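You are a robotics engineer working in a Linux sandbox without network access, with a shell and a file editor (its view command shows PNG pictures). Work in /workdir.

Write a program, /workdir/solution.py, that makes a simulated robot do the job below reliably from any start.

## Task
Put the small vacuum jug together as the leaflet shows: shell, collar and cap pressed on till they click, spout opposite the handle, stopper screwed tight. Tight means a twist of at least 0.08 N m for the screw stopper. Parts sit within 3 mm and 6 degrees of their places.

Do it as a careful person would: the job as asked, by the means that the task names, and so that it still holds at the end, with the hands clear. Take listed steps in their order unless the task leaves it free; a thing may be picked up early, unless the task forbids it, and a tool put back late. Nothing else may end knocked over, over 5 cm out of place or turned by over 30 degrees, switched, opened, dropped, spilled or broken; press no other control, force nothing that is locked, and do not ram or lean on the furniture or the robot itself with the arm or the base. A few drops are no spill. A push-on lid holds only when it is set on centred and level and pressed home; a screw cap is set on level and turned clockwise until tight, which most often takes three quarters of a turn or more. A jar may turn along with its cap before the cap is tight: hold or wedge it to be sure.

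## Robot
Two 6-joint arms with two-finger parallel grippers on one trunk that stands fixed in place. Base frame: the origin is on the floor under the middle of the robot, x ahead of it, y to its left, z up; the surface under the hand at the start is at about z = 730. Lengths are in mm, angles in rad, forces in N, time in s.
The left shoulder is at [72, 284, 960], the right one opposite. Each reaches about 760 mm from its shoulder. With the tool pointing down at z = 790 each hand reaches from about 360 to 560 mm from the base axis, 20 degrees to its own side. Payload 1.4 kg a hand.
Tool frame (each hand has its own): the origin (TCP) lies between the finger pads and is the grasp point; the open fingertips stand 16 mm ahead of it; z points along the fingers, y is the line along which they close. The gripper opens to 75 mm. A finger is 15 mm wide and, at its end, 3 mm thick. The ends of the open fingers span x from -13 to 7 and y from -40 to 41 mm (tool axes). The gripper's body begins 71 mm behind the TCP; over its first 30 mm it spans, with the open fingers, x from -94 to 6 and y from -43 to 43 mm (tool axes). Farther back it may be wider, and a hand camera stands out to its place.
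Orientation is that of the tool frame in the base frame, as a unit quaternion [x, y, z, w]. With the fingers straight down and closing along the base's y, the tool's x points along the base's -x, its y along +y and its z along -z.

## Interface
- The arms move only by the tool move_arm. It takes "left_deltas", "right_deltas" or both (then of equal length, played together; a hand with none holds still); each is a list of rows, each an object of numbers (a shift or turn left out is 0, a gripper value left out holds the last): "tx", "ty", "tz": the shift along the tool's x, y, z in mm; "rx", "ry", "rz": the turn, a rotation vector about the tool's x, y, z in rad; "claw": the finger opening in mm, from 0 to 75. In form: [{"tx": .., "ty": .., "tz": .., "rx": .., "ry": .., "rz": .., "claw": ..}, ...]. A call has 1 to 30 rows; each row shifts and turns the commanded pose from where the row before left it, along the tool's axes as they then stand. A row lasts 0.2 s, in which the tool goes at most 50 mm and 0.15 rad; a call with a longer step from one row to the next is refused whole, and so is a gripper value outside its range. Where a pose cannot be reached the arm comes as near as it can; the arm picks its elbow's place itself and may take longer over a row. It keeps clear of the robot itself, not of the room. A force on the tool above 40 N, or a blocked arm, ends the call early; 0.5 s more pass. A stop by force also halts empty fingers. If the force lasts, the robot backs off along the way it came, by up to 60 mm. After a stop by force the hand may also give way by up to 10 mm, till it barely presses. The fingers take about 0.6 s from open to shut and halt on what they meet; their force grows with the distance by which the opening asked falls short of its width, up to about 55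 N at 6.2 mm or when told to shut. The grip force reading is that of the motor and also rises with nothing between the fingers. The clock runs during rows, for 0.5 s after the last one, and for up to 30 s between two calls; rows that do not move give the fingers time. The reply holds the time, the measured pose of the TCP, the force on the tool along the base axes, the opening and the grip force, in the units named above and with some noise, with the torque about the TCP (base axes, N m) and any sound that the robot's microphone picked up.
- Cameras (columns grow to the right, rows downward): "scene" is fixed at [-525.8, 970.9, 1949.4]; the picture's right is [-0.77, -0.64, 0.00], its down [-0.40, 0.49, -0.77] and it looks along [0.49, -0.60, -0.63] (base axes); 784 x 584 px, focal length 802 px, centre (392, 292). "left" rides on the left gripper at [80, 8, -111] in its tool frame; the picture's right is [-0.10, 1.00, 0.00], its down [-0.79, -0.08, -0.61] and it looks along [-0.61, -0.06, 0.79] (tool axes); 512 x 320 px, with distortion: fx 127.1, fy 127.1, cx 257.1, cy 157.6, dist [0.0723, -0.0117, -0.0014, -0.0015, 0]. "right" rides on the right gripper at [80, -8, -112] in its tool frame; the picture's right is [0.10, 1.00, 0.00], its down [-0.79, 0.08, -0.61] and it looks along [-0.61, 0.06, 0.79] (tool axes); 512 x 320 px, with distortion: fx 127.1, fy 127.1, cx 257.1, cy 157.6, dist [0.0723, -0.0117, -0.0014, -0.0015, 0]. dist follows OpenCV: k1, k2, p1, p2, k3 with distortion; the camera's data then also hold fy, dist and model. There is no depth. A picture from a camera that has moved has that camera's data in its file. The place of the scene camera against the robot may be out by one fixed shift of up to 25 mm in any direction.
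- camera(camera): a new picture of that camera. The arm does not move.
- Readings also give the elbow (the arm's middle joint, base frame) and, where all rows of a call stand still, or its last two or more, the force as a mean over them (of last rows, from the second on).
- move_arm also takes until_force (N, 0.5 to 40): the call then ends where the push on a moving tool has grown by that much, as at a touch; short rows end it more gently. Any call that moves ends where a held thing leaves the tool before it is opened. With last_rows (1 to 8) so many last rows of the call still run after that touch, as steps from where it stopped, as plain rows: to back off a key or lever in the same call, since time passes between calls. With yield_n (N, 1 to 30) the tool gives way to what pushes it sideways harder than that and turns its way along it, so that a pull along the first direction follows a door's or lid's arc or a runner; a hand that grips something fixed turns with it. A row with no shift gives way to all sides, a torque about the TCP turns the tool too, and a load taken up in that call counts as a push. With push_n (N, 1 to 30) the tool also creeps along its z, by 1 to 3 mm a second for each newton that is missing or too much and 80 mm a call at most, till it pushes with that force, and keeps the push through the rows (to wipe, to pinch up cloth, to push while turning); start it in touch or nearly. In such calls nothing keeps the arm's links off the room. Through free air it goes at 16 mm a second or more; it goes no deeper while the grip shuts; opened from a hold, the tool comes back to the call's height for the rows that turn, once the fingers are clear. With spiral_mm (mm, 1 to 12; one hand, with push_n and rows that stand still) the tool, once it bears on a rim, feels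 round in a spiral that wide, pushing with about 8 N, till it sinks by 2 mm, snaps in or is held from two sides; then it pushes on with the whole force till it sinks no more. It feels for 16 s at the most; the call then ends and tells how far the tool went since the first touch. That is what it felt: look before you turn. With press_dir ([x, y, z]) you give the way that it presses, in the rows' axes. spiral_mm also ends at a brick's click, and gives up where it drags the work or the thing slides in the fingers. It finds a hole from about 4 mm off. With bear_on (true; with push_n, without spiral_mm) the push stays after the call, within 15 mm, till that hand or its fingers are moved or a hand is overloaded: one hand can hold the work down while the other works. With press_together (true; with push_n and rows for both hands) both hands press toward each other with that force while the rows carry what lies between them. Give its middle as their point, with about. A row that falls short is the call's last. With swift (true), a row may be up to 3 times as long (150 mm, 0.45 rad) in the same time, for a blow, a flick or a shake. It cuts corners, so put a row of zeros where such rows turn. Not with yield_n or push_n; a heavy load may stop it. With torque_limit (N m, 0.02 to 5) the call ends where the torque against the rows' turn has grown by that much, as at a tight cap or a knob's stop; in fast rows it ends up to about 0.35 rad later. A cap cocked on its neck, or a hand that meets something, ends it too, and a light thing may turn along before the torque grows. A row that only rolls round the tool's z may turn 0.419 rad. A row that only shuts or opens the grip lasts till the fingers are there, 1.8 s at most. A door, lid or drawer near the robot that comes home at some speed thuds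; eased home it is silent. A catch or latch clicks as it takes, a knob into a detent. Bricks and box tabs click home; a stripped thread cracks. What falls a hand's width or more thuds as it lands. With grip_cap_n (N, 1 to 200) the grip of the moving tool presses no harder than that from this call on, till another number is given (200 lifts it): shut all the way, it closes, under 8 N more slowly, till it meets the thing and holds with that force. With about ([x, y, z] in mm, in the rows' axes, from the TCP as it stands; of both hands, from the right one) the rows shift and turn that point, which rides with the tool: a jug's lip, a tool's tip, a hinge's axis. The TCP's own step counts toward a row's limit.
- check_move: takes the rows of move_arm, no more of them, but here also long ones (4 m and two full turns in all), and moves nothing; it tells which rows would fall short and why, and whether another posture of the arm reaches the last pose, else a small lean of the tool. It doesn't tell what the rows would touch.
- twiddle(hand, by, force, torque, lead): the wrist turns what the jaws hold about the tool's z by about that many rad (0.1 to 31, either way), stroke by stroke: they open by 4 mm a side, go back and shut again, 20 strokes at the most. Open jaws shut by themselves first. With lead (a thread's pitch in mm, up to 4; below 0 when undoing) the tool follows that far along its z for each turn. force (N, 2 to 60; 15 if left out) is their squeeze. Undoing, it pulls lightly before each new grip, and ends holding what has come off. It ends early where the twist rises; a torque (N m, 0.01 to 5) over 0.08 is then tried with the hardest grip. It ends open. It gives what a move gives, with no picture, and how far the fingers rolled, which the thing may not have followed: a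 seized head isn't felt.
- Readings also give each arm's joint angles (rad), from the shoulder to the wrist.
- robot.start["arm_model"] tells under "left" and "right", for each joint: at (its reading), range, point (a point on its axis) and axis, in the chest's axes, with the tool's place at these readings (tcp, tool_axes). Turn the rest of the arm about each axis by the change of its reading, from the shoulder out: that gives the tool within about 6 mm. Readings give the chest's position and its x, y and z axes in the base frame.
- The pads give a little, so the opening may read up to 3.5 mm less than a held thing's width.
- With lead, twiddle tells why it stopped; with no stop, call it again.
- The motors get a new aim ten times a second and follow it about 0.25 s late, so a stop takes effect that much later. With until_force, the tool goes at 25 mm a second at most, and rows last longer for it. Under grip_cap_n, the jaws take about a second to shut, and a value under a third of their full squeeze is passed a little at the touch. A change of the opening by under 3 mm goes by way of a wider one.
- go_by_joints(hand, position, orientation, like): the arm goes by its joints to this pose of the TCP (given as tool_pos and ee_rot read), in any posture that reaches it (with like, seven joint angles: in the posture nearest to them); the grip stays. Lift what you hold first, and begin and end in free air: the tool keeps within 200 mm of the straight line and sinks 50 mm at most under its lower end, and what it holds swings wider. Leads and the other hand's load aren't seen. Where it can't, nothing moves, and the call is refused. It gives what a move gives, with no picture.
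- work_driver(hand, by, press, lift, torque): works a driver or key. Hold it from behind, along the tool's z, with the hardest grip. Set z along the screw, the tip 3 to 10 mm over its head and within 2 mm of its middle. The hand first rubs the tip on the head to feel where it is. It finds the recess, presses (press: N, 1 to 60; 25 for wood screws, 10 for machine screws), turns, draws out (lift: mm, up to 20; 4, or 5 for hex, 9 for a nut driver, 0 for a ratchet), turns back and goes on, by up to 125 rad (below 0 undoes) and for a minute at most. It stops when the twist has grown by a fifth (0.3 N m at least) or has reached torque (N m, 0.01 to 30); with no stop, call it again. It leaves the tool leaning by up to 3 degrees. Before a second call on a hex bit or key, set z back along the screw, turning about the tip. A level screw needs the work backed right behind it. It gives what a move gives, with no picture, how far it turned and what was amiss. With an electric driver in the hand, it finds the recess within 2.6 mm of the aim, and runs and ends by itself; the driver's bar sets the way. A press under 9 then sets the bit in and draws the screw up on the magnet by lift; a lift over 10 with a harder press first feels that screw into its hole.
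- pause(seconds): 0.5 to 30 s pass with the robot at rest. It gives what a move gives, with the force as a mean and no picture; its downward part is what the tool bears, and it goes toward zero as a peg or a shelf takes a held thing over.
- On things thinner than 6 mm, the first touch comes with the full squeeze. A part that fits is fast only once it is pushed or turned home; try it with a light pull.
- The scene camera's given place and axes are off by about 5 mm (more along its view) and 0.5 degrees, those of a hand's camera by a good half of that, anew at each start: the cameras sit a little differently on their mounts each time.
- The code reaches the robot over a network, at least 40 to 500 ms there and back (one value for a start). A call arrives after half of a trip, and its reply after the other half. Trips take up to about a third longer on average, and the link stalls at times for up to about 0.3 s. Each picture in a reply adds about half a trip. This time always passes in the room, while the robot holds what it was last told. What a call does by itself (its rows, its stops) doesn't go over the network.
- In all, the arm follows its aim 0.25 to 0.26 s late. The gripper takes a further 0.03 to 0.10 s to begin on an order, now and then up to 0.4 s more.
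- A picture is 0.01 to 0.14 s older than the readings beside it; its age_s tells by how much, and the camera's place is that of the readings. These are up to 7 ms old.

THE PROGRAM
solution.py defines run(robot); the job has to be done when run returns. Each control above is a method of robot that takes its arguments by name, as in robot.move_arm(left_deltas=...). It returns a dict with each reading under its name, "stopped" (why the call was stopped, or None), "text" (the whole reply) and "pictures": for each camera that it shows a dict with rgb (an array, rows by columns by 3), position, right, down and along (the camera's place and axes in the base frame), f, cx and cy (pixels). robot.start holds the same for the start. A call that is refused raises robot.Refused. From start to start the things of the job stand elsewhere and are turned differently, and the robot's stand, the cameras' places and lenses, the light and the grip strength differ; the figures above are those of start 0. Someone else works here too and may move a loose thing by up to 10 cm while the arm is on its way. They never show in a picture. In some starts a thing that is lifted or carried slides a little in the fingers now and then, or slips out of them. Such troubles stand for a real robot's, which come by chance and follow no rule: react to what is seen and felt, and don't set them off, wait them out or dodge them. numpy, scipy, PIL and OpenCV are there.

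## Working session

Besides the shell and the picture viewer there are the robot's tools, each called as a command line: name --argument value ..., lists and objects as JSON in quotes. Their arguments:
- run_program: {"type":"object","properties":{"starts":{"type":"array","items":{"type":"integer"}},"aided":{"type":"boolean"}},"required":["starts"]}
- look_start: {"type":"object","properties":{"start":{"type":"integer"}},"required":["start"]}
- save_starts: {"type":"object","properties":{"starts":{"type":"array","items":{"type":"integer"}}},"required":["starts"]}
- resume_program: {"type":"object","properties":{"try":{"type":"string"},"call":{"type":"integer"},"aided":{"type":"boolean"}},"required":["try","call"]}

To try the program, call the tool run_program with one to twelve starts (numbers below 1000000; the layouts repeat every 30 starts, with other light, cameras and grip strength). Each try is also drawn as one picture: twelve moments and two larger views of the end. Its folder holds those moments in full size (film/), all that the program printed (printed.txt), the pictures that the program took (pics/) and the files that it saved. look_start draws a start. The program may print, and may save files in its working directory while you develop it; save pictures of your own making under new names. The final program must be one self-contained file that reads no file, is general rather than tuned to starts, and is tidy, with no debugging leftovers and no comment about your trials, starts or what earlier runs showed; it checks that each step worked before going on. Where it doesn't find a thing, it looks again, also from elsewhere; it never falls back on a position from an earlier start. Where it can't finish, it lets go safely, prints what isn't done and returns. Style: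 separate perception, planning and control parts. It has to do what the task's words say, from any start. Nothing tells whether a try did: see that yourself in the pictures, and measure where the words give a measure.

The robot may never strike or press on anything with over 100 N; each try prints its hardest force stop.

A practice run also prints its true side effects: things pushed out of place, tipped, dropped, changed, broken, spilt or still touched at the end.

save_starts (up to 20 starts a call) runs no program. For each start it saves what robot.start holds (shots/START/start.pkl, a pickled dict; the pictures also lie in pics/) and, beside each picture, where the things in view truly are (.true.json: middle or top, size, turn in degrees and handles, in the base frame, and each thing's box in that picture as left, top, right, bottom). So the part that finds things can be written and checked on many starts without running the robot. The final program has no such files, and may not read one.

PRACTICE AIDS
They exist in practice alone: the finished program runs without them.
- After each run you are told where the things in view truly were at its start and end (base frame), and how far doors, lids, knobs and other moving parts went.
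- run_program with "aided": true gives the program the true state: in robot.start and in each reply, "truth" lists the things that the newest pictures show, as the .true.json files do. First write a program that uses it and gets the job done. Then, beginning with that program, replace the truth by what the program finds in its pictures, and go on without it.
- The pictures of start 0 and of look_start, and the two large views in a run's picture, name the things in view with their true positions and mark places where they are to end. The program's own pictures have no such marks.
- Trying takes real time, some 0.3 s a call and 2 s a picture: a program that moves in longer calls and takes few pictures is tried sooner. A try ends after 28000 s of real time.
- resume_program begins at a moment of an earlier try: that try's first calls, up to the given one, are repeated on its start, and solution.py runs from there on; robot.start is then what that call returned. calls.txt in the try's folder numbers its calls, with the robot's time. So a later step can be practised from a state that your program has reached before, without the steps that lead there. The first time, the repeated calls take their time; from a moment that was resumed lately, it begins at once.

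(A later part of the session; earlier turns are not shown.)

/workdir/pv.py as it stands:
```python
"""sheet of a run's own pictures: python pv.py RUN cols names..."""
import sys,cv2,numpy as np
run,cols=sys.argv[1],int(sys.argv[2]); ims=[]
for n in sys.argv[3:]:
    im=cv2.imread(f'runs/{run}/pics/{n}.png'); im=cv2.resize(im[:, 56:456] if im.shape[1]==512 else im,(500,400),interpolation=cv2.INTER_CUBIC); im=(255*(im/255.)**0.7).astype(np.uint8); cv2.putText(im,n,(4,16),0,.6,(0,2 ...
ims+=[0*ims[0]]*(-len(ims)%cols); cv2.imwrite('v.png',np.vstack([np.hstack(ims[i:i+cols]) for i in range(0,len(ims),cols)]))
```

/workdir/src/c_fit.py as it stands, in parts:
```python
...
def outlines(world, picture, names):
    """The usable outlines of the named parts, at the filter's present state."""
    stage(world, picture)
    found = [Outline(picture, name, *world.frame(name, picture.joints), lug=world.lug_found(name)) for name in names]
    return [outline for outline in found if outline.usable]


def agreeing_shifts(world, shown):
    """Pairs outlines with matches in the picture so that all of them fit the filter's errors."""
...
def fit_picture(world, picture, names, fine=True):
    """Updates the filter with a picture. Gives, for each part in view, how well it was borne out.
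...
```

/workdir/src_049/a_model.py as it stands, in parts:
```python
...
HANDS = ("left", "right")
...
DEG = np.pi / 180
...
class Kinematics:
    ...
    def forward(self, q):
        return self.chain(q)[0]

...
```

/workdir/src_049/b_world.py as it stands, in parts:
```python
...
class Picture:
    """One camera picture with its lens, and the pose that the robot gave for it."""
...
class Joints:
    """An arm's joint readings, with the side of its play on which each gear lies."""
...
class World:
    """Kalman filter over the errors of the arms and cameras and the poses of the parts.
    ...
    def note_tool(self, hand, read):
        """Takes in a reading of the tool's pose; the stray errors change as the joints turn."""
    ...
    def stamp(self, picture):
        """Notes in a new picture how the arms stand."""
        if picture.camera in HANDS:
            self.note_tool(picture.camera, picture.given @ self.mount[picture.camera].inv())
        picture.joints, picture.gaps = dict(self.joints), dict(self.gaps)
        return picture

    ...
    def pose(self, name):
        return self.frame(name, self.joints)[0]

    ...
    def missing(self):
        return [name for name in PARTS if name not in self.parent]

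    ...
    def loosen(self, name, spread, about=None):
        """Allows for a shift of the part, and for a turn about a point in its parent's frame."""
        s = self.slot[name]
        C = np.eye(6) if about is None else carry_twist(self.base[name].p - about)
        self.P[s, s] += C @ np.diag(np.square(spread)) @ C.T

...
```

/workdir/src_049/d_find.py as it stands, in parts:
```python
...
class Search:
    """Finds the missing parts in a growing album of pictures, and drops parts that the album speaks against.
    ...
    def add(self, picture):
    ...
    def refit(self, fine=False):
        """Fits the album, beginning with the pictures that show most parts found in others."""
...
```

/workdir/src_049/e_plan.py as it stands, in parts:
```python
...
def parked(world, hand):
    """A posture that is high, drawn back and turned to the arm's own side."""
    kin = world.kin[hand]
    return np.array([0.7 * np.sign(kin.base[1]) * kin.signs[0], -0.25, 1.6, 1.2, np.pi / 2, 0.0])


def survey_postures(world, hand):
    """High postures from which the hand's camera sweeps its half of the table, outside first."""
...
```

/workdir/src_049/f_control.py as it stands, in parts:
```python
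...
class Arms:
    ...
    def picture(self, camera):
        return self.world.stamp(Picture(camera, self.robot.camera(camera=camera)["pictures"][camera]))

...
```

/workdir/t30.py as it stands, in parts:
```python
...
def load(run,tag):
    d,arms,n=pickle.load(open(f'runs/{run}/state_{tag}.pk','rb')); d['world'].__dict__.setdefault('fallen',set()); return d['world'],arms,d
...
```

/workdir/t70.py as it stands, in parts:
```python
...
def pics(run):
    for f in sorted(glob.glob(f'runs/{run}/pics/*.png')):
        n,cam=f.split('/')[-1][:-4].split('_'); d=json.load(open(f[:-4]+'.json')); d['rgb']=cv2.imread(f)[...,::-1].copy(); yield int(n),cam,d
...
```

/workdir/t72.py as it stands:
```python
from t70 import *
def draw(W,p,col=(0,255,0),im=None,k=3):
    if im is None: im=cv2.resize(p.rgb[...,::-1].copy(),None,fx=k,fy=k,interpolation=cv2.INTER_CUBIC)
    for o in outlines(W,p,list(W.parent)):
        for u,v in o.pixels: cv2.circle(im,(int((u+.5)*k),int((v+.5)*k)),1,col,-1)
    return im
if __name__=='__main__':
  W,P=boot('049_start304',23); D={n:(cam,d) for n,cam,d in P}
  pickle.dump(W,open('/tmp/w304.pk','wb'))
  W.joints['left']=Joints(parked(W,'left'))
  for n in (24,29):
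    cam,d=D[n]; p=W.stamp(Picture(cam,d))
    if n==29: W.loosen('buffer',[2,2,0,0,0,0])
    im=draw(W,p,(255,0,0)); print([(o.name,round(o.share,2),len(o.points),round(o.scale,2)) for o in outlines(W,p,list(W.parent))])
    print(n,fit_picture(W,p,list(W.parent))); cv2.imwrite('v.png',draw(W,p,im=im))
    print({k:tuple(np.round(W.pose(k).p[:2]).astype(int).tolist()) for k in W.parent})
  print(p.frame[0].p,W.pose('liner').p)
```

View /workdir/v.png

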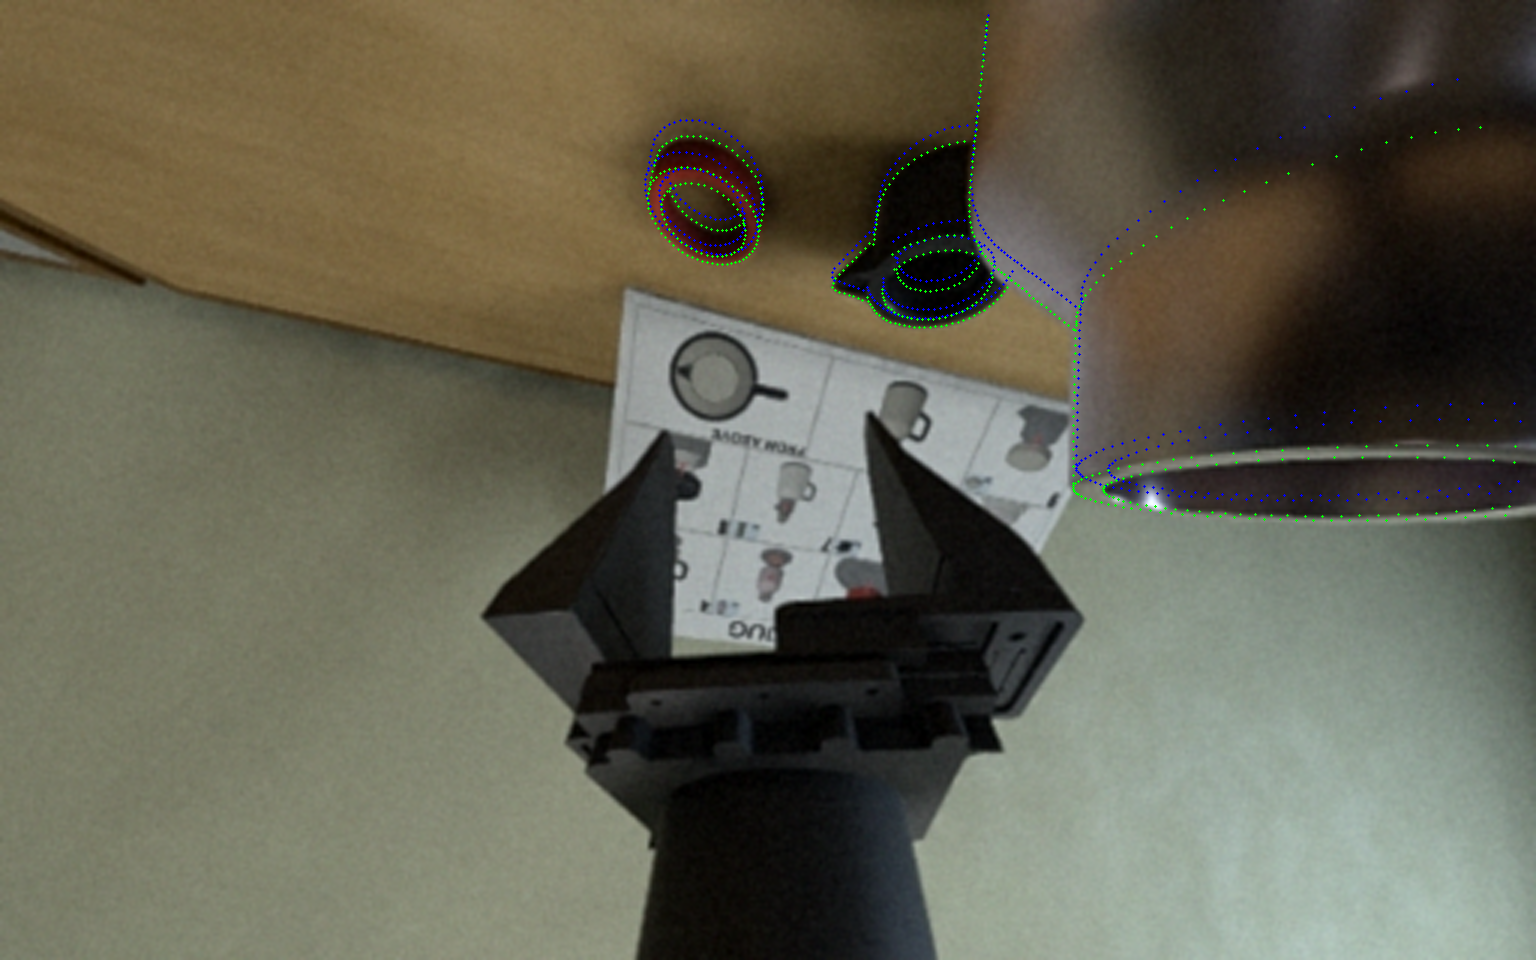

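```bash
cd /workdir; cat > t73.py <<'E'
from t72 import *
W=pickle.load(open('/tmp/w304.pk','rb')); D={n:(cam,d) for n,cam,d in pics('049_start304')}
def show(): print('   ',{k:tuple(np.round(W.pose(k).p[:2]).astype(int).tolist()) for k in W.parent}, np.round(W.x[W.slot['left','zero']]/DEG,1),np.round(W.x[W.slot['left','sag']]/DEG,2),np.round(W.x[W.slot['left','stand']][:3]))
W.joints['left']=Joints(parked(W,'left'))
cam,d=D[24]; s=Search(W); s.add(W.stamp(Picture(cam,d))); s.refit(fine=True); show()
for h in HANDS: print(np.round(np.sqrt(np.diag(W.P))[W.slot[h,'zero']]/DEG,2),np.round(np.sqrt(np.diag(W.P))[W.slot[h,'sag']]/DEG,2))
W0=copy.deepcopy(W)
cam,d=D[29]
for k in range(6):
    W=copy.deepcopy(W0); p=W.stamp(Picture(cam,d)); W.loosen('buffer',[2,2,0,0,0,0])
    W.joints['left'].play=np.random.default_rng(k).choice([-1.,1.],6); p.joints=dict(W.joints)
    sh=outlines(W,p,list(W.parent)); A=np.vstack([o.drift@o.G for o in sh]); S=A@W.P@A.T
    print(k,np.round(np.sqrt(np.diag(S)),1),agreeing_shifts(W,sh)); print({k:round(float(v[0]),2) for k,v in fit_picture(W,p,list(W.parent)).items()}); show()
E
OMP_NUM_THREADS=1 python t73.py; python pv.py 049_start304 4 042_scene 043_scene 044_scene 046_left 064_left 068_right 071_right 075_left 085_left 091_left 093_scene 096_scene
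```

```text
    {'seal': (544, 27), 'buffer': (650, 43), 'collar': (624, 153), 'infuser': (548, -91), 'foot': (363, 54), 'liner': (517, 145), 'shell': (406, 260), 'stopper': (346, -196), 'cap': (321, -90)} [ 0.5  0.3 -3.7 -2.   1.5  2.2] [ 0.   -0.01  0.    0.49  0.57  0.  ] [-26.   1. -11.]
[0.4  0.44 1.5  1.33 0.22 0.35] [0.   0.03 0.14 0.27 0.25 0.  ]
[0.46 0.52 1.64 1.58 0.27 0.4 ] [0.   0.04 0.14 0.28 0.25 0.  ]
0 [2.1 2.9 1.6 2.3 4.5 5.5] {'buffer': array([1., 4.]), 'collar': array([1., 4.]), 'liner': array([-2.,  7.])}
{'buffer': 0.84, 'collar': 0.78, 'liner': 0.53}
    {'seal': (544, 27), 'buffer': (651, 44), 'collar': (624, 153), 'infuser': (548, -91), 'foot': (362, 54), 'liner': (517, 146), 'shell': (405, 261), 'stopper': (346, -196), 'cap': (321, -89)} [ 0.7  0.3 -4.2 -1.7  1.6  2.4] [0.   0.01 0.04 0.52 0.57 0.  ] [-26.   2. -10.]
1 [2.1 2.9 1.6 2.3 4.6 5.5] {'buffer': array([-1.,  4.]), 'collar': array([0., 3.]), 'liner': array([-4.,  6.])}
{'buffer': 0.85, 'collar': 0.79, 'liner': 0.52}
    {'seal': (544, 27), 'buffer': (651, 43), 'collar': (624, 153), 'infuser': (549, -91), 'foot': (363, 54), 'liner': (518, 146), 'shell': (406, 261), 'stopper': (346, -196), 'cap': (321, -89)} [ 0.7  0.4 -3.8 -2.2  1.6  2.3] [0.   0.01 0.05 0.56 0.57 0.  ] [-26.   2.  -9.]
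2 [2.  3.  1.6 2.4 4.6 5.9] {'buffer': array([1., 3.]), 'collar': array([2., 3.]), 'liner': array([-1.,  5.])}
{'buffer': 0.84, 'collar': 0.79, 'liner': 0.53}
    {'seal': (544, 28), 'buffer': (650, 44), 'collar': (624, 153), 'infuser': (548, -91), 'foot': (362, 54), 'liner': (517, 146), 'shell': (405, 261), 'stopper': (346, -196), 'cap': (321, -89)} [ 0.8  0.5 -4.  -1.8  1.6  2.5] [ 0.   -0.    0.02  0.51  0.57  0.  ] [-26.   2. -10.]
3 [2.  3.  1.6 2.4 4.6 5.9] {'buffer': array([1., 3.]), 'collar': array([2., 3.]), 'liner': array([-1.,  5.])}
{'buffer': 0.84, 'collar': 0.79, 'liner': 0.53}
    {'seal': (544, 28), 'buffer': (650, 44), 'collar': (624, 153), 'infuser': (548, -91), 'foot': (362, 54), 'liner': (517, 146), 'shell': (405, 261), 'stopper': (346, -196), 'cap': (321, -89)} [ 0.8  0.5 -4.  -1.8  1.6  2.5] [ 0.   -0.    0.02  0.51  0.57  0.  ] [-26.   2. -10.]
4 [2.  2.9 1.6 2.3 4.7 5.5] {'buffer': array([0., 4.]), 'collar': array([1., 3.]), 'liner': array([-3.,  7.])}
{'buffer': 0.86, 'collar': 0.8, 'liner': 0.56}
    {'seal': (544, 27), 'buffer': (651, 43), 'collar': (624, 153), 'infuser': (549, -91), 'foot': (362, 54), 'liner': (517, 146), 'shell': (405, 261), 'stopper': (346, -196), 'cap': (321, -89)} [ 0.7  0.5 -4.1 -1.9  1.6  2.4] [0.   0.01 0.04 0.55 0.56 0.  ] [-26.   2. -10.]
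5 [2.1 2.8 1.6 2.3 4.8 5.4] {'buffer': array([1., 4.]), 'collar': array([1., 4.]), 'liner': array([-2.,  7.])}
{'buffer': 0.84, 'collar': 0.78, 'liner': 0.53}
    {'seal': (544, 28), 'buffer': (650, 44), 'collar': (624, 153), 'infuser': (548, -91), 'foot': (362, 54), 'liner': (517, 146), 'shell': (405, 261), 'stopper': (346, -196), 'cap': (321, -89)} [ 0.7  0.4 -4.3 -1.7  1.6  2.4] [0.   0.01 0.05 0.55 0.57 0.  ] [-26.   1. -10.]
```

View /workdir/v.png

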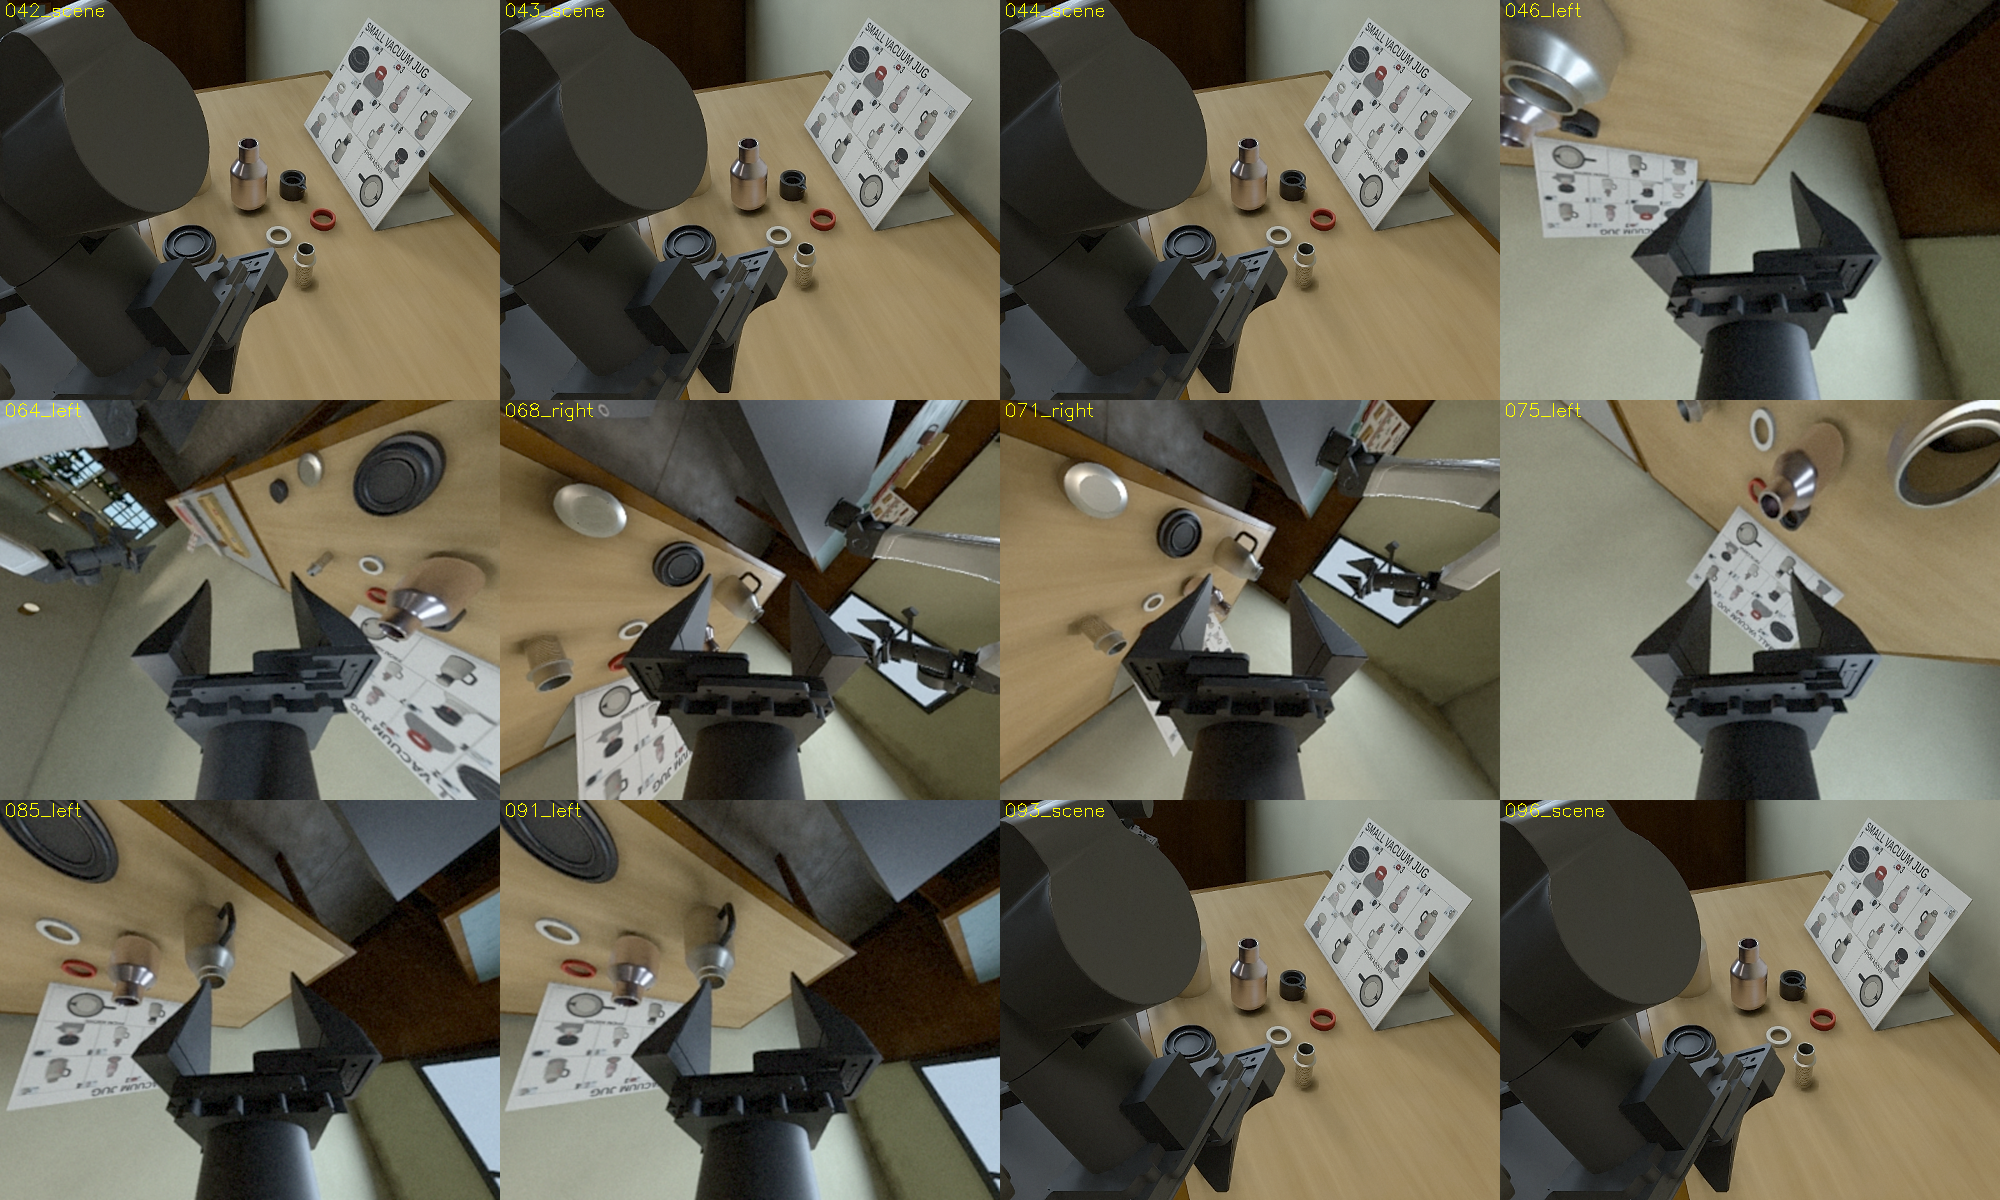

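```bash
cd /workdir; cat > t74.py <<'E'
from t72 import *
run=sys.argv[1]; seed=int(sys.argv[2]); no=run.split("start")[1]
start=pickle.load(open(f'shots/{no}/start.pkl','rb')); W=World(start); s=Search(W); P=[p for p in pics(run) if p[0]>0][:9]
def show(t): print(t,{k:tuple(np.round(W.pose(k).p[:2]).astype(int).tolist()) for k in W.parent}, *[np.round(np.r_[W.x[W.slot[h,'zero']]/DEG,W.x[W.slot[h,'stand']][:3]],1).tolist() for h in HANDS],flush=True)
for h in HANDS: W.joints[h]=Joints(parked(W,h),W.joints[h])
for k,(n,cam,d) in enumerate(P[:7]):
    if k==4: W.joints['left']=Joints(parked(W,'left'),W.joints['left'])
    s.add(W.stamp(Picture(cam,d))); show(n)
s.refit(fine=True); show('fine')
n,cam,d=P[7]; s=Search(W); s.add(W.stamp(Picture(cam,d))); s.refit(fine=True); show(n)
n,cam,d=P[8]; p=W.stamp(Picture(cam,d)); W.loosen('buffer',[2,2,0,0,0,0]); print({k:round(float(v[0]),2) for k,v in fit_picture(W,p,list(W.parent)).items()}); show(n)
E
OMP_NUM_THREADS=1 python t74.py 049_start304 0; python - <<'E'
import json,glob,numpy as np
for n in ('007_left','046_left','098_left','145_left','191_left'):
    d=json.load(open(f'/workdir/runs/049_start304/pics/{n}.json')); print(n,np.round(d['position']),np.round(d['along'],3))
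E
cat src/f_control.py
```

```text
4 {'buffer': (629, 26), 'collar': (602, 131), 'infuser': (528, -107)} [0.0, 0.0, 0.0, 0.0, 0.0, 0.0, 0.0, 0.0, 0.0] [0.0, 0.0, 0.0, 0.0, 0.0, 0.0, 0.0, 0.0, 0.0]
7 {'buffer': (629, 26), 'collar': (602, 131), 'infuser': (528, -107)} [0.0, 0.0, 0.0, 0.0, 0.0, 0.0, 0.0, 0.0, 0.0] [0.0, 0.0, 0.0, 0.0, 0.0, 0.0, 0.0, 0.0, 0.0]
10 {'buffer': (648, 37), 'collar': (623, 145), 'infuser': (547, -97), 'seal': (544, 21), 'foot': (365, 50), 'liner': (518, 137)} [0.0, -0.6, -0.9, -4.8, 1.0, 1.5, -25.7, -8.3, -5.5] [0.0, 0.0, 0.0, 0.0, 0.0, 0.0, 0.0, 0.0, 0.0]
13 {'buffer': (645, 40), 'collar': (619, 148), 'infuser': (543, -94), 'seal': (539, 23), 'foot': (358, 49), 'liner': (513, 140), 'shell': (402, 254)} [0.2, -0.9, -1.1, -3.6, 1.4, 2.1, -23.7, -6.6, -2.2] [0.0, 0.0, 0.0, 0.0, 0.0, 0.0, 0.0, 0.0, 0.0]
17 {'buffer': (644, 40), 'collar': (617, 147), 'infuser': (543, -94), 'seal': (539, 24), 'foot': (360, 51), 'liner': (513, 140), 'shell': (404, 254), 'stopper': (344, -194)} [-0.1, -1.2, -1.7, -2.5, 1.0, 1.6, -20.4, -7.0, -10.1] [-0.3, -0.7, -0.5, -1.7, -0.0, 2.5, -6.5, -0.9, -0.6]
20 {'buffer': (644, 43), 'collar': (618, 151), 'infuser': (543, -90), 'seal': (539, 28), 'foot': (361, 52), 'liner': (513, 143), 'shell': (404, 257), 'stopper': (344, -191), 'cap': (321, -88)} [-0.2, -1.2, -2.3, -1.9, 1.2, 1.7, -20.7, -6.3, -11.5] [-0.4, -0.3, -0.3, -2.3, -1.2, 2.9, -11.5, -5.2, -3.8]
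23 {'buffer': (644, 44), 'collar': (618, 152), 'infuser': (543, -88), 'seal': (539, 29), 'foot': (360, 54), 'liner': (513, 146), 'shell': (403, 258), 'stopper': (343, -191), 'cap': (320, -86)} [0.1, -1.4, -2.7, -1.5, 1.3, 1.8, -20.8, -2.9, -14.6] [0.4, -0.4, 0.1, -2.1, -0.2, 3.6, -10.1, -4.8, -3.8]
fine {'buffer': (650, 48), 'collar': (624, 157), 'infuser': (548, -87), 'seal': (544, 32), 'foot': (363, 58), 'liner': (517, 150), 'shell': (405, 265), 'stopper': (346, -192), 'cap': (321, -86)} [0.3, 0.3, -7.3, 1.8, 1.4, 2.1, -26.3, 2.2, -29.3] [-0.0, 0.1, -0.4, -2.3, -0.6, 3.0, -11.6, -5.0, -2.3]
24 {'buffer': (650, 48), 'collar': (624, 158), 'infuser': (548, -87), 'seal': (543, 32), 'foot': (362, 58), 'liner': (517, 150), 'shell': (405, 265), 'stopper': (346, -192), 'cap': (321, -85)} [0.4, 0.4, -7.3, 1.7, 1.4, 2.1, -26.4, 3.7, -28.8] [-0.1, 0.3, -0.5, -2.3, -0.6, 3.0, -12.8, -5.0, -1.5]
{'buffer': 0.85, 'collar': 0.8, 'liner': 0.56}
29 {'buffer': (650, 48), 'collar': (624, 158), 'infuser': (549, -86), 'seal': (544, 32), 'foot': (362, 58), 'liner': (517, 150), 'shell': (405, 265), 'stopper': (346, -192), 'cap': (321, -85)} [0.5, 0.7, -7.3, 1.5, 1.5, 2.2, -26.7, 3.7, -27.7] [-0.1, 0.3, -0.6, -2.3, -0.6, 3.0, -12.8, -5.1, -1.4]
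007_left [ 224.  369. 1039.] [ 0.859  0.244 -0.451]
046_left [ 199.  439. 1055.] [ 0.905  0.216 -0.367]
098_left [ 200.  439. 1051.] [ 0.907  0.219 -0.36 ]
145_left [ 201.  438. 1051.] [ 0.904  0.218 -0.368]
191_left [ 193.  432. 1050.] [ 0.875  0.237 -0.421]


# ======================================================================================
# Control
# ======================================================================================

FIRM = 30  # N, the fingers' force on a part that is carried


class Arms:
    """Moves the arms by their joints. The aim leads each joint by what friction and load hold back."""

    FRICTION = np.array([[0.4, 0.2, 0.3, 0.6, 0.7, 0.6], [0, 0.11, 0.11, 0.12, 0.12, 0]]) * DEG
    STIFFNESS = np.array([80, 80, 80, 10, 10, 10]) * 1000.0

    def __init__(self, robot, world):
        self.robot, self.world = robot, world
        self.aim = {hand: world.kin[hand].at.copy() for hand in HANDS}
        self.command = {hand: world.kin[hand].tool for hand in HANDS}
        self.load = {hand: np.zeros(6) for hand in HANDS}
        self.weight = {hand: 0.0 for hand in HANDS}
        self.reply, self.heard = robot.start, []

    def take(self, reply):
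        self.reply = reply
        self.heard += [sound.strip() for line in reply["text"].splitlines() if line.startswith("heard:")
                       for sound in line[6:].split(",")]
        for hand in HANDS:
            self.world.note_tool(hand, Pose(reply[hand + "_tool_pos"], Rotation.from_quat(reply[hand + "_ee_rot"]).as_matrix()))
            self.world.gaps[hand] = reply[hand + "_finger_gap"]
        return reply

    def read(self, hand):
        return self.world.joints[hand].q

    def friction(self, hand, q):
        """How far friction lets each joint lag; it grows with the weight on the joint."""
        return self.FRICTION[0] + self.FRICTION[1] * np.abs(self.world.weight_torques(hand, q))

    def holding(self, hand, q):
        """The aim that holds the arm, with what it carries, at a posture."""
        tool, points, axes = self.world.kin[hand].chain(q)
        return q + self.load[hand] + np.cross(axes, tool.p - points)[:, 2] * self.weight[hand] / self.STIFFNESS

    def picture(self, camera):
        return self.world.stamp(Picture(camera, self.robot.camera(camera=camera)["pictures"][camera]))

    def play(self, hand, aims, claws=None, **options):
        """Sends one row for each aim, or more where the step is too long for a row. Tells if all were reached."""
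        kin, rows = self.world.kin[hand], []
        for aim, claw in zip(aims, claws or [None] * len(aims)):
            step = self.command[hand].inv() @ kin.forward(aim)
            count = 1 + int(max(np.linalg.norm(step.p) / 42, np.linalg.norm(rotvec(step.R)) / 0.13))
            for q in np.linspace(self.aim[hand], aim, count + 1)[1:]:
                step = self.command[hand].inv() @ kin.forward(q)
                shift, turn = np.round(step.p, 1), np.round(rotvec(step.R), 4)
                self.command[hand] = self.command[hand] @ Pose(shift, rot(turn))
                rows.append(dict(zip(("tx", "ty", "tz", "rx", "ry", "rz"), np.r_[shift, turn].tolist())))
                if claw is not None:
                    rows[-1]["claw"] = float(np.clip(claw, 0, OPEN))
            self.aim[hand] = np.array(aim)
        for first in range(0, len(rows), 30):
            try:
                reply = self.take(self.robot.move_arm(**{hand + "_deltas": rows[first:first + 30]}, **options))
            except self.robot.Refused as refusal:
                reply = {"stopped": str(refusal)}
            if reply["stopped"] or "out of reach" in reply["text"]:
                self.take_over(hand)
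                if reply["stopped"]:
                    raise Trouble(reply["stopped"])
                return False
        return True

    def take_over(self, hand):
        """After a stop the robot's aim is its own: sets it to where the arm stands."""
        self.aim[hand] = self.within(hand, self.holding(hand, self.read(hand)))
        pose = self.command[hand] = self.world.kin[hand].forward(self.aim[hand])
        with contextlib.suppress(self.robot.Refused):
            self.take(self.robot.go_by_joints(hand=hand, position=pose.p.tolist(),
                                              orientation=Rotation.from_matrix(pose.R).as_quat().tolist()))

    def within(self, hand, q):
        kin = self.world.kin[hand]
        return np.clip(q, kin.limits[:, 0] + 0.004, kin.limits[:, 1] - 0.004)

    def follow(self, hand, way, pace=30, **options):
        """Goes through postures at `pace` mm a row."""
        points = [self.read(hand)]
        for q in way:
            points += list(np.linspace(points[-1], q, 2 + int(sweep(points[-1], q) / pace))[1:])
            if pace > 12 and q is not way[-1]:
                points.append(q)
        aims, side = [], np.clip((self.aim[hand] - self.holding(hand, points[0])) / self.friction(hand, points[0]), -1, 1)
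        for before, q in zip(points, points[1:]):
            side = np.clip(side + (q - before) / (0.08 * DEG), -1, 1)
            aims.append(self.within(hand, self.holding(hand, q) + 0.9 * side * self.friction(hand, q)))
        return self.play(hand, aims + aims[-1:], **options)

    def travel(self, hand, goal, margins=(22,)):
        """Goes to a posture if there is a free way to it."""
        room, self.load[hand] = Room(self.world, hand), np.clip(self.load[hand], -0.5 * DEG, 0.5 * DEG)
        way = next(filter(None, (room.path(goal, margin) for margin in margins)), None)
        return way is not None and self.follow(hand, way)

    def posture(self, hand, tool):
        q = self.world.reading_for(hand, tool)
        if q is None or self.world.kin[hand].slack(q) < 0:
            raise Trouble("a pose is out of the %s arm's reach" % hand)
        return q

    def straight(self, hand, tool, pace):
        """Postures every `pace` mm on the straight way to a pose."""
        start = self.world.tool(hand)
        turn = rotvec(tool.R @ start.R.T)
        count = 1 + int((np.linalg.norm(tool.p - start.p) + 200 * np.linalg.norm(turn)) / pace)
        return [self.posture(hand, Pose(start.p + s * (tool.p - start.p), rot(s * turn) @ start.R))
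                for s in np.arange(1, count + 1) / count]

    def line(self, hand, tool, pace=8):
        return self.follow(hand, self.straight(hand, tool, pace), 12)

    def sway(self, hand, way, cycles=3, lead=0.0, learn=False, strength=1.35, **options):
        """Goes slowly through postures while the aims swing about them, so that the joints don't stick."""
        goal, course = way[-1], way[-1] - way[max(len(way) - 3, 0)]
        way = np.array([self.holding(hand, q) for q in way]) + lead
        count = 4 * cycles
        swing = (-1.0) ** (np.arange(count) // 2) * np.minimum(strength, 0.65 + 0.065 * np.arange(count)[::-1])
        along = np.linspace(0, len(way) - 1, count - 2)
        points = np.stack([np.interp(along, range(len(way)), joint) for joint in way.T], 1)
        points = np.vstack([points, way[-1], way[-1]])
        friction = self.friction(hand, goal)
        points += 0.3 * friction * np.clip(course / (1.5 * DEG), -1, 1)
        aims = points + swing[:, None] * friction * self.world.kin[hand].signs * [1, 1, -1, 1, -1, 1]
        self.world.joints[hand] = Joints(self.read(hand))
        done = self.play(hand, [self.within(hand, q) for q in np.vstack([aims, points[-2:]])], **options)
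        if done and learn:
            self.load[hand] = np.clip(self.load[hand] + learn * (goal - self.read(hand)), -2.5 * DEG, 2.5 * DEG)
        return done

    def settle(self, hand, tool, point=PINCH, within=0.8, rounds=5):
        """Brings the point (in the tool's frame) to where the pose has it, and learns the joints' load."""
        for turn in range(rounds):
            self.sway(hand, [self.posture(hand, tool)], learn=0.8 if turn < 2 else 0.5)
            if np.linalg.norm((self.world.tool(hand).apply(point) - tool.apply(point)) * [1, 1, 0.6]) < within:
                return True
        return False

    def dipped(self, hand, q, depth):
        """The posture with the shoulder alone turned so that the tool is lower by `depth`."""
        tool, points, axes = self.world.kin[hand].chain(q)
        return q - np.eye(6)[1] * depth / np.cross(axes[1], tool.p - points[1])[2]

    def dip(self, hand, depth):
        """Lowers the tool by the shoulder alone. The other joints stay stuck, so its course is exact."""
        goal = self.dipped(hand, self.read(hand), depth)
        lead = np.sign(goal - self.read(hand)) * self.friction(hand, goal)
        aims = np.tile(self.aim[hand], (5, 1))
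        aims[:, 1] = np.linspace(self.holding(hand, self.read(hand)) + lead / 2, self.holding(hand, goal) + lead, 4)[[0, 1, 2, 3, 3], 1]
        return self.play(hand, list(aims))

    def glide(self, hand, tool, strength=1.0, **options):
        """Takes the tool straight to a pose, swaying."""
        way = self.straight(hand, tool, 10)
        return self.sway(hand, [self.read(hand)] + way, 2 + len(way) // 2, strength=strength, **options)

    def relax(self, hand):
        """Takes the strain out of the joints."""
        aim = self.within(hand, self.holding(hand, self.read(hand)))
        self.play(hand, list(np.linspace(self.aim[hand], aim, 4)[1:]))

    def strain(self, hand, point, force, torque=np.zeros(3)):
        """The lead of the aim at which the arm bears on a point with a force (N) and a torque (N mm)."""
        _, points, axes = self.world.true_chain(hand, self.world.joints[hand])
        return (np.cross(axes, point - points) @ force + axes @ torque) / self.STIFFNESS

    def twist(self, hand, axis):
        """The torque (N m) that resists a clockwise turn about an upright axis through a point."""
        lever = (self.world.tool(hand).p - axis) / 1000
        return self.reply[hand + "_ft_torque"][2] + np.cross(lever, self.reply[hand + "_ft_force"])[2]

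    def fingers(self, hand, gap, force=FIRM):
        self.play(hand, [self.aim[hand]] * 3, [gap] * 3, grip_cap_n=force)
        return self.world.gaps[hand]


class Thread:
    """Follows the screwing of the stopper. Near the end its seal is squeezed, and then it meets a firm stop.

    The steps grow small there, since a twist of twice TIGHT would wrench the collar off; so could a hard grip.
    """

    DEPTH, TURNS, TIGHT = 6.0, 3 * np.pi, 0.19

    def __init__(self):
        self.turned, self.twists, self.tight = 0.0, [], False

    @property
    def height(self):
        return self.DEPTH * max(1 - self.turned / self.TURNS, 0)

    @property
    def ending(self):
        return self.rise(1) > 0.08 or self.turned > self.TURNS - 45 * DEG

    @property
    def bearing(self):
        """The force with which the hand bears down, so that the table holds the jug."""
        return 4.5 if self.turned > self.TURNS - 45 * DEG else 1.5

    @property
    def grip(self):
        """The fingers' force: it grows if the stopper is not tight when it should be."""
        return float(np.interp(self.turned - self.TURNS, [0, 120 * DEG], [7, 20]))

    @property
    def step(self):
        if self.rise(3) > 0.07:
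            return 1 * DEG
        return (3 if self.ending else 12) * DEG

    def rise(self, count):
        """By how much the last twists exceed those of the free run, which are the joints' friction."""
        return np.mean(self.twists[-count:]) - np.median(self.twists[:36]) if len(self.twists) > 4 else 0.0

    def seen(self, height):
        if abs(height - self.height) > 2.5:
            self.turned = self.TURNS * np.clip(1 - height / self.DEPTH, 0, 1)

    def note(self, step, twist):
        self.turned += step
        self.twists.append(twist)
        self.tight = self.height < 1.5 and self.rise(1) > self.TIGHT and self.rise(5) > 0.09
```

```bash
cd /workdir; cat > t75.py <<'E'
from t72 import *
W=pickle.load(open('/tmp/w304.pk','rb')); W0=World(pickle.load(open('shots/304/start.pkl','rb')))
for w in (W0,W):
    for h in HANDS: print(h,[np.round((w.kin[h].forward(q)@w.mount[h]).p).tolist() for q in survey_postures(w,h)])
for n,cam,d in pics('049_start304'):
    if cam in HANDS and n<215: print(n,cam,np.round(d['position']).tolist(),end=' | ')
E
OMP_NUM_THREADS=1 python t75.py
```

```text
left [[224.0, 368.0, 1040.0], [359.0, 286.0, 1071.0], [154.0, 98.0, 1030.0]]
right [[223.0, -368.0, 1041.0], [359.0, -287.0, 1072.0], [153.0, -98.0, 1030.0]]
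left [[232.0, 367.0, 1041.0], [377.0, 293.0, 1071.0], [170.0, 117.0, 1030.0]]
right [[227.0, -363.0, 1043.0], [371.0, -283.0, 1074.0], [163.0, -103.0, 1031.0]]
0 left [259.0, 208.0, 1060.0] | 0 right [237.0, -107.0, 1060.0] | 7 left [224.0, 369.0, 1039.0] | 10 left [358.0, 286.0, 1071.0] | 13 left [154.0, 99.0, 1029.0] | 17 right [223.0, -370.0, 1042.0] | 20 right [359.0, -285.0, 1072.0] | 23 right [154.0, -100.0, 1029.0] | 29 left [487.0, 83.0, 894.0] | 35 left [487.0, 84.0, 893.0] | 36 right [153.0, -100.0, 1028.0] | 46 left [199.0, 439.0, 1055.0] | 49 left [332.0, 357.0, 1088.0] | 51 left [124.0, 174.0, 1060.0] | 55 right [240.0, -379.0, 1041.0] | 58 right [384.0, -301.0, 1072.0] | 60 right [177.0, -123.0, 1028.0] | 64 left [219.0, 222.0, 1032.0] | 68 right [249.0, -179.0, 1009.0] | 71 right [254.0, -231.0, 996.0] | 75 left [343.0, 222.0, 1054.0] | 77 left [476.0, 139.0, 1073.0] | 80 left [470.0, 137.0, 1083.0] | 83 left [176.0, 129.0, 1052.0] | 85 left [192.0, 166.0, 1056.0] | 91 left [192.0, 166.0, 1056.0] | 92 right [169.0, -403.0, 1154.0] | 98 left [200.0, 439.0, 1051.0] | 100 left [330.0, 358.0, 1086.0] | 103 left [124.0, 176.0, 1055.0] | 106 right [240.0, -381.0, 1042.0] | 109 right [384.0, -302.0, 1071.0] | 111 right [179.0, -124.0, 1029.0] | 115 right [261.0, -278.0, 1023.0] | 120 left [577.0, 358.0, 1054.0] | 122 left [515.0, 365.0, 1044.0] | 127 right [182.0, -154.0, 995.0] | 130 left [604.0, 285.0, 1062.0] | 134 right [212.0, -190.0, 1004.0] | 138 left [319.0, 288.0, 1044.0] | 140 left [456.0, 110.0, 1072.0] | 145 left [201.0, 438.0, 1051.0] | 147 left [330.0, 360.0, 1085.0] | 149 left [122.0, 178.0, 1057.0] | 153 right [242.0, -382.0, 1043.0] | 155 right [386.0, -302.0, 1072.0] | 157 right [179.0, -123.0, 1030.0] | 161 left [340.0, 326.0, 1013.0] | 164 right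 [284.0, -215.0, 1012.0] | 168 left [348.0, 278.0, 1025.0] | 170 left [343.0, 265.0, 1043.0] | 172 left [460.0, 386.0, 1059.0] | 174 left [340.0, 253.0, 1052.0] | 177 left [562.0, 198.0, 1082.0] | 179 left [538.0, 322.0, 1067.0] | 184 left [538.0, 322.0, 1067.0] | 185 right [169.0, -404.0, 1154.0] | 191 left [193.0, 432.0, 1050.0] | 193 left [317.0, 360.0, 1085.0] | 195 left [117.0, 181.0, 1053.0] | 199 right [242.0, -381.0, 1041.0] | 201 right [384.0, -302.0, 1072.0] | 203 right [178.0, -123.0, 1030.0] | 207 right [235.0, -298.0, 1024.0] | 210 left [602.0, 252.0, 1021.0] | 213 right [238.0, -264.0, 1017.0] | 
```

```bash
cd /workdir; cat > t76.py <<'E'
from t72 import *
import time
def truth(no):
    tr={}
    for f in glob.glob(f'shots/{no}/pics/*.true.json'):
        d=json.load(open(f))
        for t in (d if isinstance(d,list) else d.get('things',d)): tr[t['name']]=t
    key={'jug foot':'foot','buffer ring':'buffer','silvered liner':'liner','sealing ring':'seal','tea infuser':'infuser','screw stopper':'stopper','steel cap':'cap'}
    return {key[k]:np.array(v['centre'][:2]) for k,v in tr.items() if k in key}
def survey(run,seed,verbose=False):
    no=run.split("start")[1]; rng=np.random.default_rng(seed)
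    start=pickle.load(open(f'shots/{no}/start.pkl','rb')); W=World(start); s=Search(W); P=[]
    for p in pics(run):
        if p[0]>0: P.append(p)
        if len(P)==7: break
    def show(t): print(t,{k:tuple(np.round(W.pose(k).p[:2]).astype(int).tolist()) for k in W.parent}, *[np.round(np.r_[W.x[W.slot[h,'zero']]/DEG,W.x[W.slot[h,'stand']][:3]],1).tolist() for h in HANDS],flush=True)
    def park(h): W.note_tool(h,W.kin[h].forward(parked(W,h)+rng.normal(0,0.4*DEG,6))); W.joints[h].play=rng.choice([-1.,1.],6)
    for h in HANDS: park(h)
    for k,(n,cam,d) in enumerate(P):
        if k==4: park('left')
        p=W.stamp(Picture(cam,d))
        if cam in HANDS and seed: W.joints[cam].play=np.where(rng.random(6)<0.3,-1,1)*W.joints[cam].play
        s.add(p)
        if verbose: show(n)
    s.refit(fine=True)
    if verbose: show('fine')
    return W,s
if __name__=='__main__':
  for run in sys.argv[1].split(','):
    tr=truth(run.split("start")[1])
    for seed in range(int(sys.argv[2]),int(sys.argv[3])):
        t=time.time(); W,s=survey(run,seed); e=np.array([W.pose(k).p[:2]-tr[k] for k in tr if k in W.parent])
        print(run,seed,'missing',W.missing(),'err %.1f spread %.1f'%(np.linalg.norm(e.mean(0)),np.linalg.norm(e-e.mean(0),axis=1).max()),*[np.round(np.r_[W.x[W.slot[h,'zero']]/DEG,W.x[W.slot[h,'stand']][:3]]).astype(int).tolist() for h in HANDS],'%.0fs'%(time.time()-t),flush=True)
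E
export OMP_NUM_THREADS=1; (timeout 280 python t76.py 049_start304 0 6 > /tmp/a.txt &  timeout 280 python t76.py 049_start304 6 12 > /tmp/b.txt; wait); cat /tmp/a.txt /tmp/b.txt
```

```text
049_start304 0 missing [] err 26.9 spread 85.3 [-1, 3, -3, 3, -3, -3, 26, -7, 26] [0, 0, 0, -3, -1, 3, -25, -12, -3] 30s
049_start304 1 missing ['liner', 'shell', 'cap'] err 28.9 spread 85.1 [0, -8, 6, -1, -3, 2, 19, 5, -14] [0, 0, -1, -2, -1, 3, -26, -9, 2] 30s
049_start304 2 missing [] err 2.8 spread 1.0 [0, 0, -5, 0, 1, 2, -27, 0, -21] [0, 0, 0, -3, -1, 3, -13, -8, 0] 34s
049_start304 3 missing [] err 24.3 spread 84.1 [-1, 2, -2, 0, -4, -7, 16, 14, 16] [0, 0, 1, -4, -1, 3, -22, -19, 1] 34s
049_start304 4 missing ['shell', 'cap'] err 22.6 spread 89.4 [-1, -2, 4, -1, -3, 1, 14, -4, -15] [0, 0, -2, -1, -1, 3, -24, -9, -1] 30s
049_start304 5 missing ['shell', 'cap'] err 24.7 spread 88.7 [-2, 2, 1, -1, -2, -6, 4, -21, -31] [-1, -1, -1, -1, -1, 3, -20, -3, 1] 33s
049_start304 6 missing [] err 20.2 spread 84.4 [-1, 3, -3, 1, -4, -6, 14, 9, 12] [0, 0, 1, -3, 0, 3, -22, -17, -1] 30s
049_start304 7 missing [] err 1.7 spread 0.7 [0, 1, -7, 1, 1, 2, -26, 0, -26] [0, 0, 0, -3, -1, 3, -12, -6, -2] 29s
049_start304 8 missing [] err 24.1 spread 86.8 [0, 0, -2, 2, -4, -5, 27, 16, 20] [0, 0, 1, -4, -1, 3, -26, -18, 1] 35s
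049_start304 9 missing ['shell', 'cap'] err 24.7 spread 87.4 [-1, -4, 4, -1, -3, 2, 10, -3, -20] [0, 1, -1, -2, -1, 3, -22, -8, -1] 34s
049_start304 10 missing [] err 1.7 spread 0.5 [0, 0, -7, 2, 1, 2, -26, 4, -27] [0, 0, -1, -2, -1, 3, -12, -6, -2] 30s
049_start304 11 missing ['shell', 'cap'] err 24.7 spread 89.2 [-2, -3, 5, -2, -3, 0, 12, -12, -15] [-1, 0, -1, -2, -1, 3, -24, -5, 1] 31s
```

save_starts --starts '[300,301,302,305,307,308,309,310,311]'

```text
shots/300: start.pkl, pics/000_scene.true.json, pics/000_right.true.json, pics/000_left.true.json
shots/301: start.pkl, pics/000_scene.true.json, pics/000_right.true.json, pics/000_left.true.json
shots/302: start.pkl, pics/000_scene.true.json, pics/000_right.true.json, pics/000_left.true.json
shots/305: start.pkl, pics/000_scene.true.json, pics/000_right.true.json, pics/000_left.true.json
shots/307: start.pkl, pics/000_scene.true.json, pics/000_right.true.json, pics/000_left.true.json
shots/308: start.pkl, pics/000_scene.true.json, pics/000_right.true.json, pics/000_left.true.json
shots/309: start.pkl, pics/000_scene.true.json, pics/000_right.true.json, pics/000_left.true.json
shots/310: start.pkl, pics/000_scene.true.json, pics/000_right.true.json, pics/000_left.true.json
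shots/311: start.pkl, pics/000_scene.true.json, pics/000_right.true.json, pics/000_left.true.json
```

```bash
cd /workdir; cat > t77.py <<'E'
from t76 import *
W,s=survey(sys.argv[1],int(sys.argv[2]),True)
ims=[cv2.resize(draw(W,p,k=2),(800,500 if p.camera!='scene' else 596))[:500] for p in s.album]; ims+=[0*ims[0]]
cv2.imwrite('v.png',np.vstack([np.hstack(ims[i:i+2]) for i in range(0,4,2)]))
print({k:(l.picture.camera,s.album.index(l.picture)) for k,l in s.found.items()},s.dropped)
E
OMP_NUM_THREADS=1 python t77.py 049_start304 0 & OMP_NUM_THREADS=1 timeout 100 python t76.py 049_start300,049_start301 0 1; wait
```

```text
4 {'buffer': (629, 26), 'collar': (602, 131), 'infuser': (528, -107)} [0.0, 0.0, 0.0, 0.0, 0.0, 0.0, 0.0, 0.0, 0.0] [0.0, 0.0, 0.0, 0.0, 0.0, 0.0, 0.0, 0.0, 0.0]
7 {'buffer': (629, 26), 'collar': (602, 131), 'infuser': (528, -107)} [0.0, 0.0, 0.0, 0.0, 0.0, 0.0, 0.0, 0.0, 0.0] [0.0, 0.0, 0.0, 0.0, 0.0, 0.0, 0.0, 0.0, 0.0]
10 {'buffer': (648, 37), 'collar': (623, 145), 'infuser': (547, -97), 'seal': (544, 21), 'liner': (518, 138), 'foot': (365, 50)} [0.0, -0.5, -1.3, -4.3, 1.1, 1.5, -25.0, -7.7, -2.9] [0.0, 0.0, 0.0, 0.0, 0.0, 0.0, 0.0, 0.0, 0.0]
13 {'buffer': (646, 40), 'collar': (620, 149), 'infuser': (544, -93), 'seal': (539, 24), 'liner': (514, 142), 'foot': (359, 51), 'shell': (402, 256)} [0.2, -1.1, -1.0, -3.6, 1.4, 2.1, -23.4, -5.4, -2.6] [0.0, 0.0, 0.0, 0.0, 0.0, 0.0, 0.0, 0.0, 0.0]
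17 {'buffer': (645, 41), 'collar': (619, 149), 'infuser': (544, -92), 'seal': (539, 24), 'liner': (514, 141), 'foot': (360, 52), 'shell': (403, 256), 'stopper': (343, -193)} [-0.2, -1.0, -1.5, -2.9, 1.0, 1.5, -22.0, -5.5, -8.4] [-0.3, -0.5, -0.5, -1.7, -0.4, 2.3, -5.4, -5.0, -0.9]
20 {'buffer': (639, 50), 'collar': (612, 160), 'infuser': (536, -88), 'seal': (531, 33), 'liner': (507, 156), 'foot': (349, 58), 'stopper': (303, -93)} [-1.1, -3.2, 4.0, -1.4, -4.3, 0.6, 16.3, 16.2, -10.6] [-0.4, -1.3, -0.7, -1.0, -1.4, 2.4, -20.1, -16.9, 0.1]
23 {'buffer': (644, 43), 'collar': (617, 150), 'infuser': (543, -91), 'seal': (539, 27), 'liner': (513, 143), 'foot': (360, 53), 'stopper': (343, -191), 'cap': (319, -88), 'shell': (404, 256)} [0.1, -0.8, -1.5, -3.1, 1.4, 2.0, -21.8, -6.5, -3.5] [0.1, -0.2, 0.1, -1.9, -0.3, 3.5, -10.0, -3.9, -4.2]
049_start300 0 missing [] err 4.3 spread 0.6 [0, 0, 0, 1, -1, 1, 3, 7, 2] [0, 0, -1, -1, 1, 4, -7, 3, -2] 27s
fine {'buffer': (630, 46), 'collar': (603, 154), 'infuser': (529, -90), 'seal': (524, 29), 'liner': (497, 145), 'foot': (344, 53), 'stopper': (304, -98), 'cap': (304, -90), 'shell': (384, 260)} [-0.6, 2.7, -3.0, 3.1, -3.5, -3.2, 25.7, -7.1, 25.7] [0.5, -0.1, 0.3, -2.7, -0.6, 3.1, -25.5, -12.0, -2.8]
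{'buffer': ('scene', 0), 'collar': ('scene', 0), 'infuser': ('scene', 0), 'seal': ('left', 2), 'liner': ('scene', 0), 'foot': ('left', 2), 'stopper': ('left', 3), 'cap': ('right', 6), 'shell': ('right', 6)} {'shell'}
049_start301 0 missing [] err 2.4 spread 1.5 [0, 1, -1, 0, 0, -1, 3, 0, 1] [0, 1, 0, 2, 0, 1, 13, -5, 0] 27s
```

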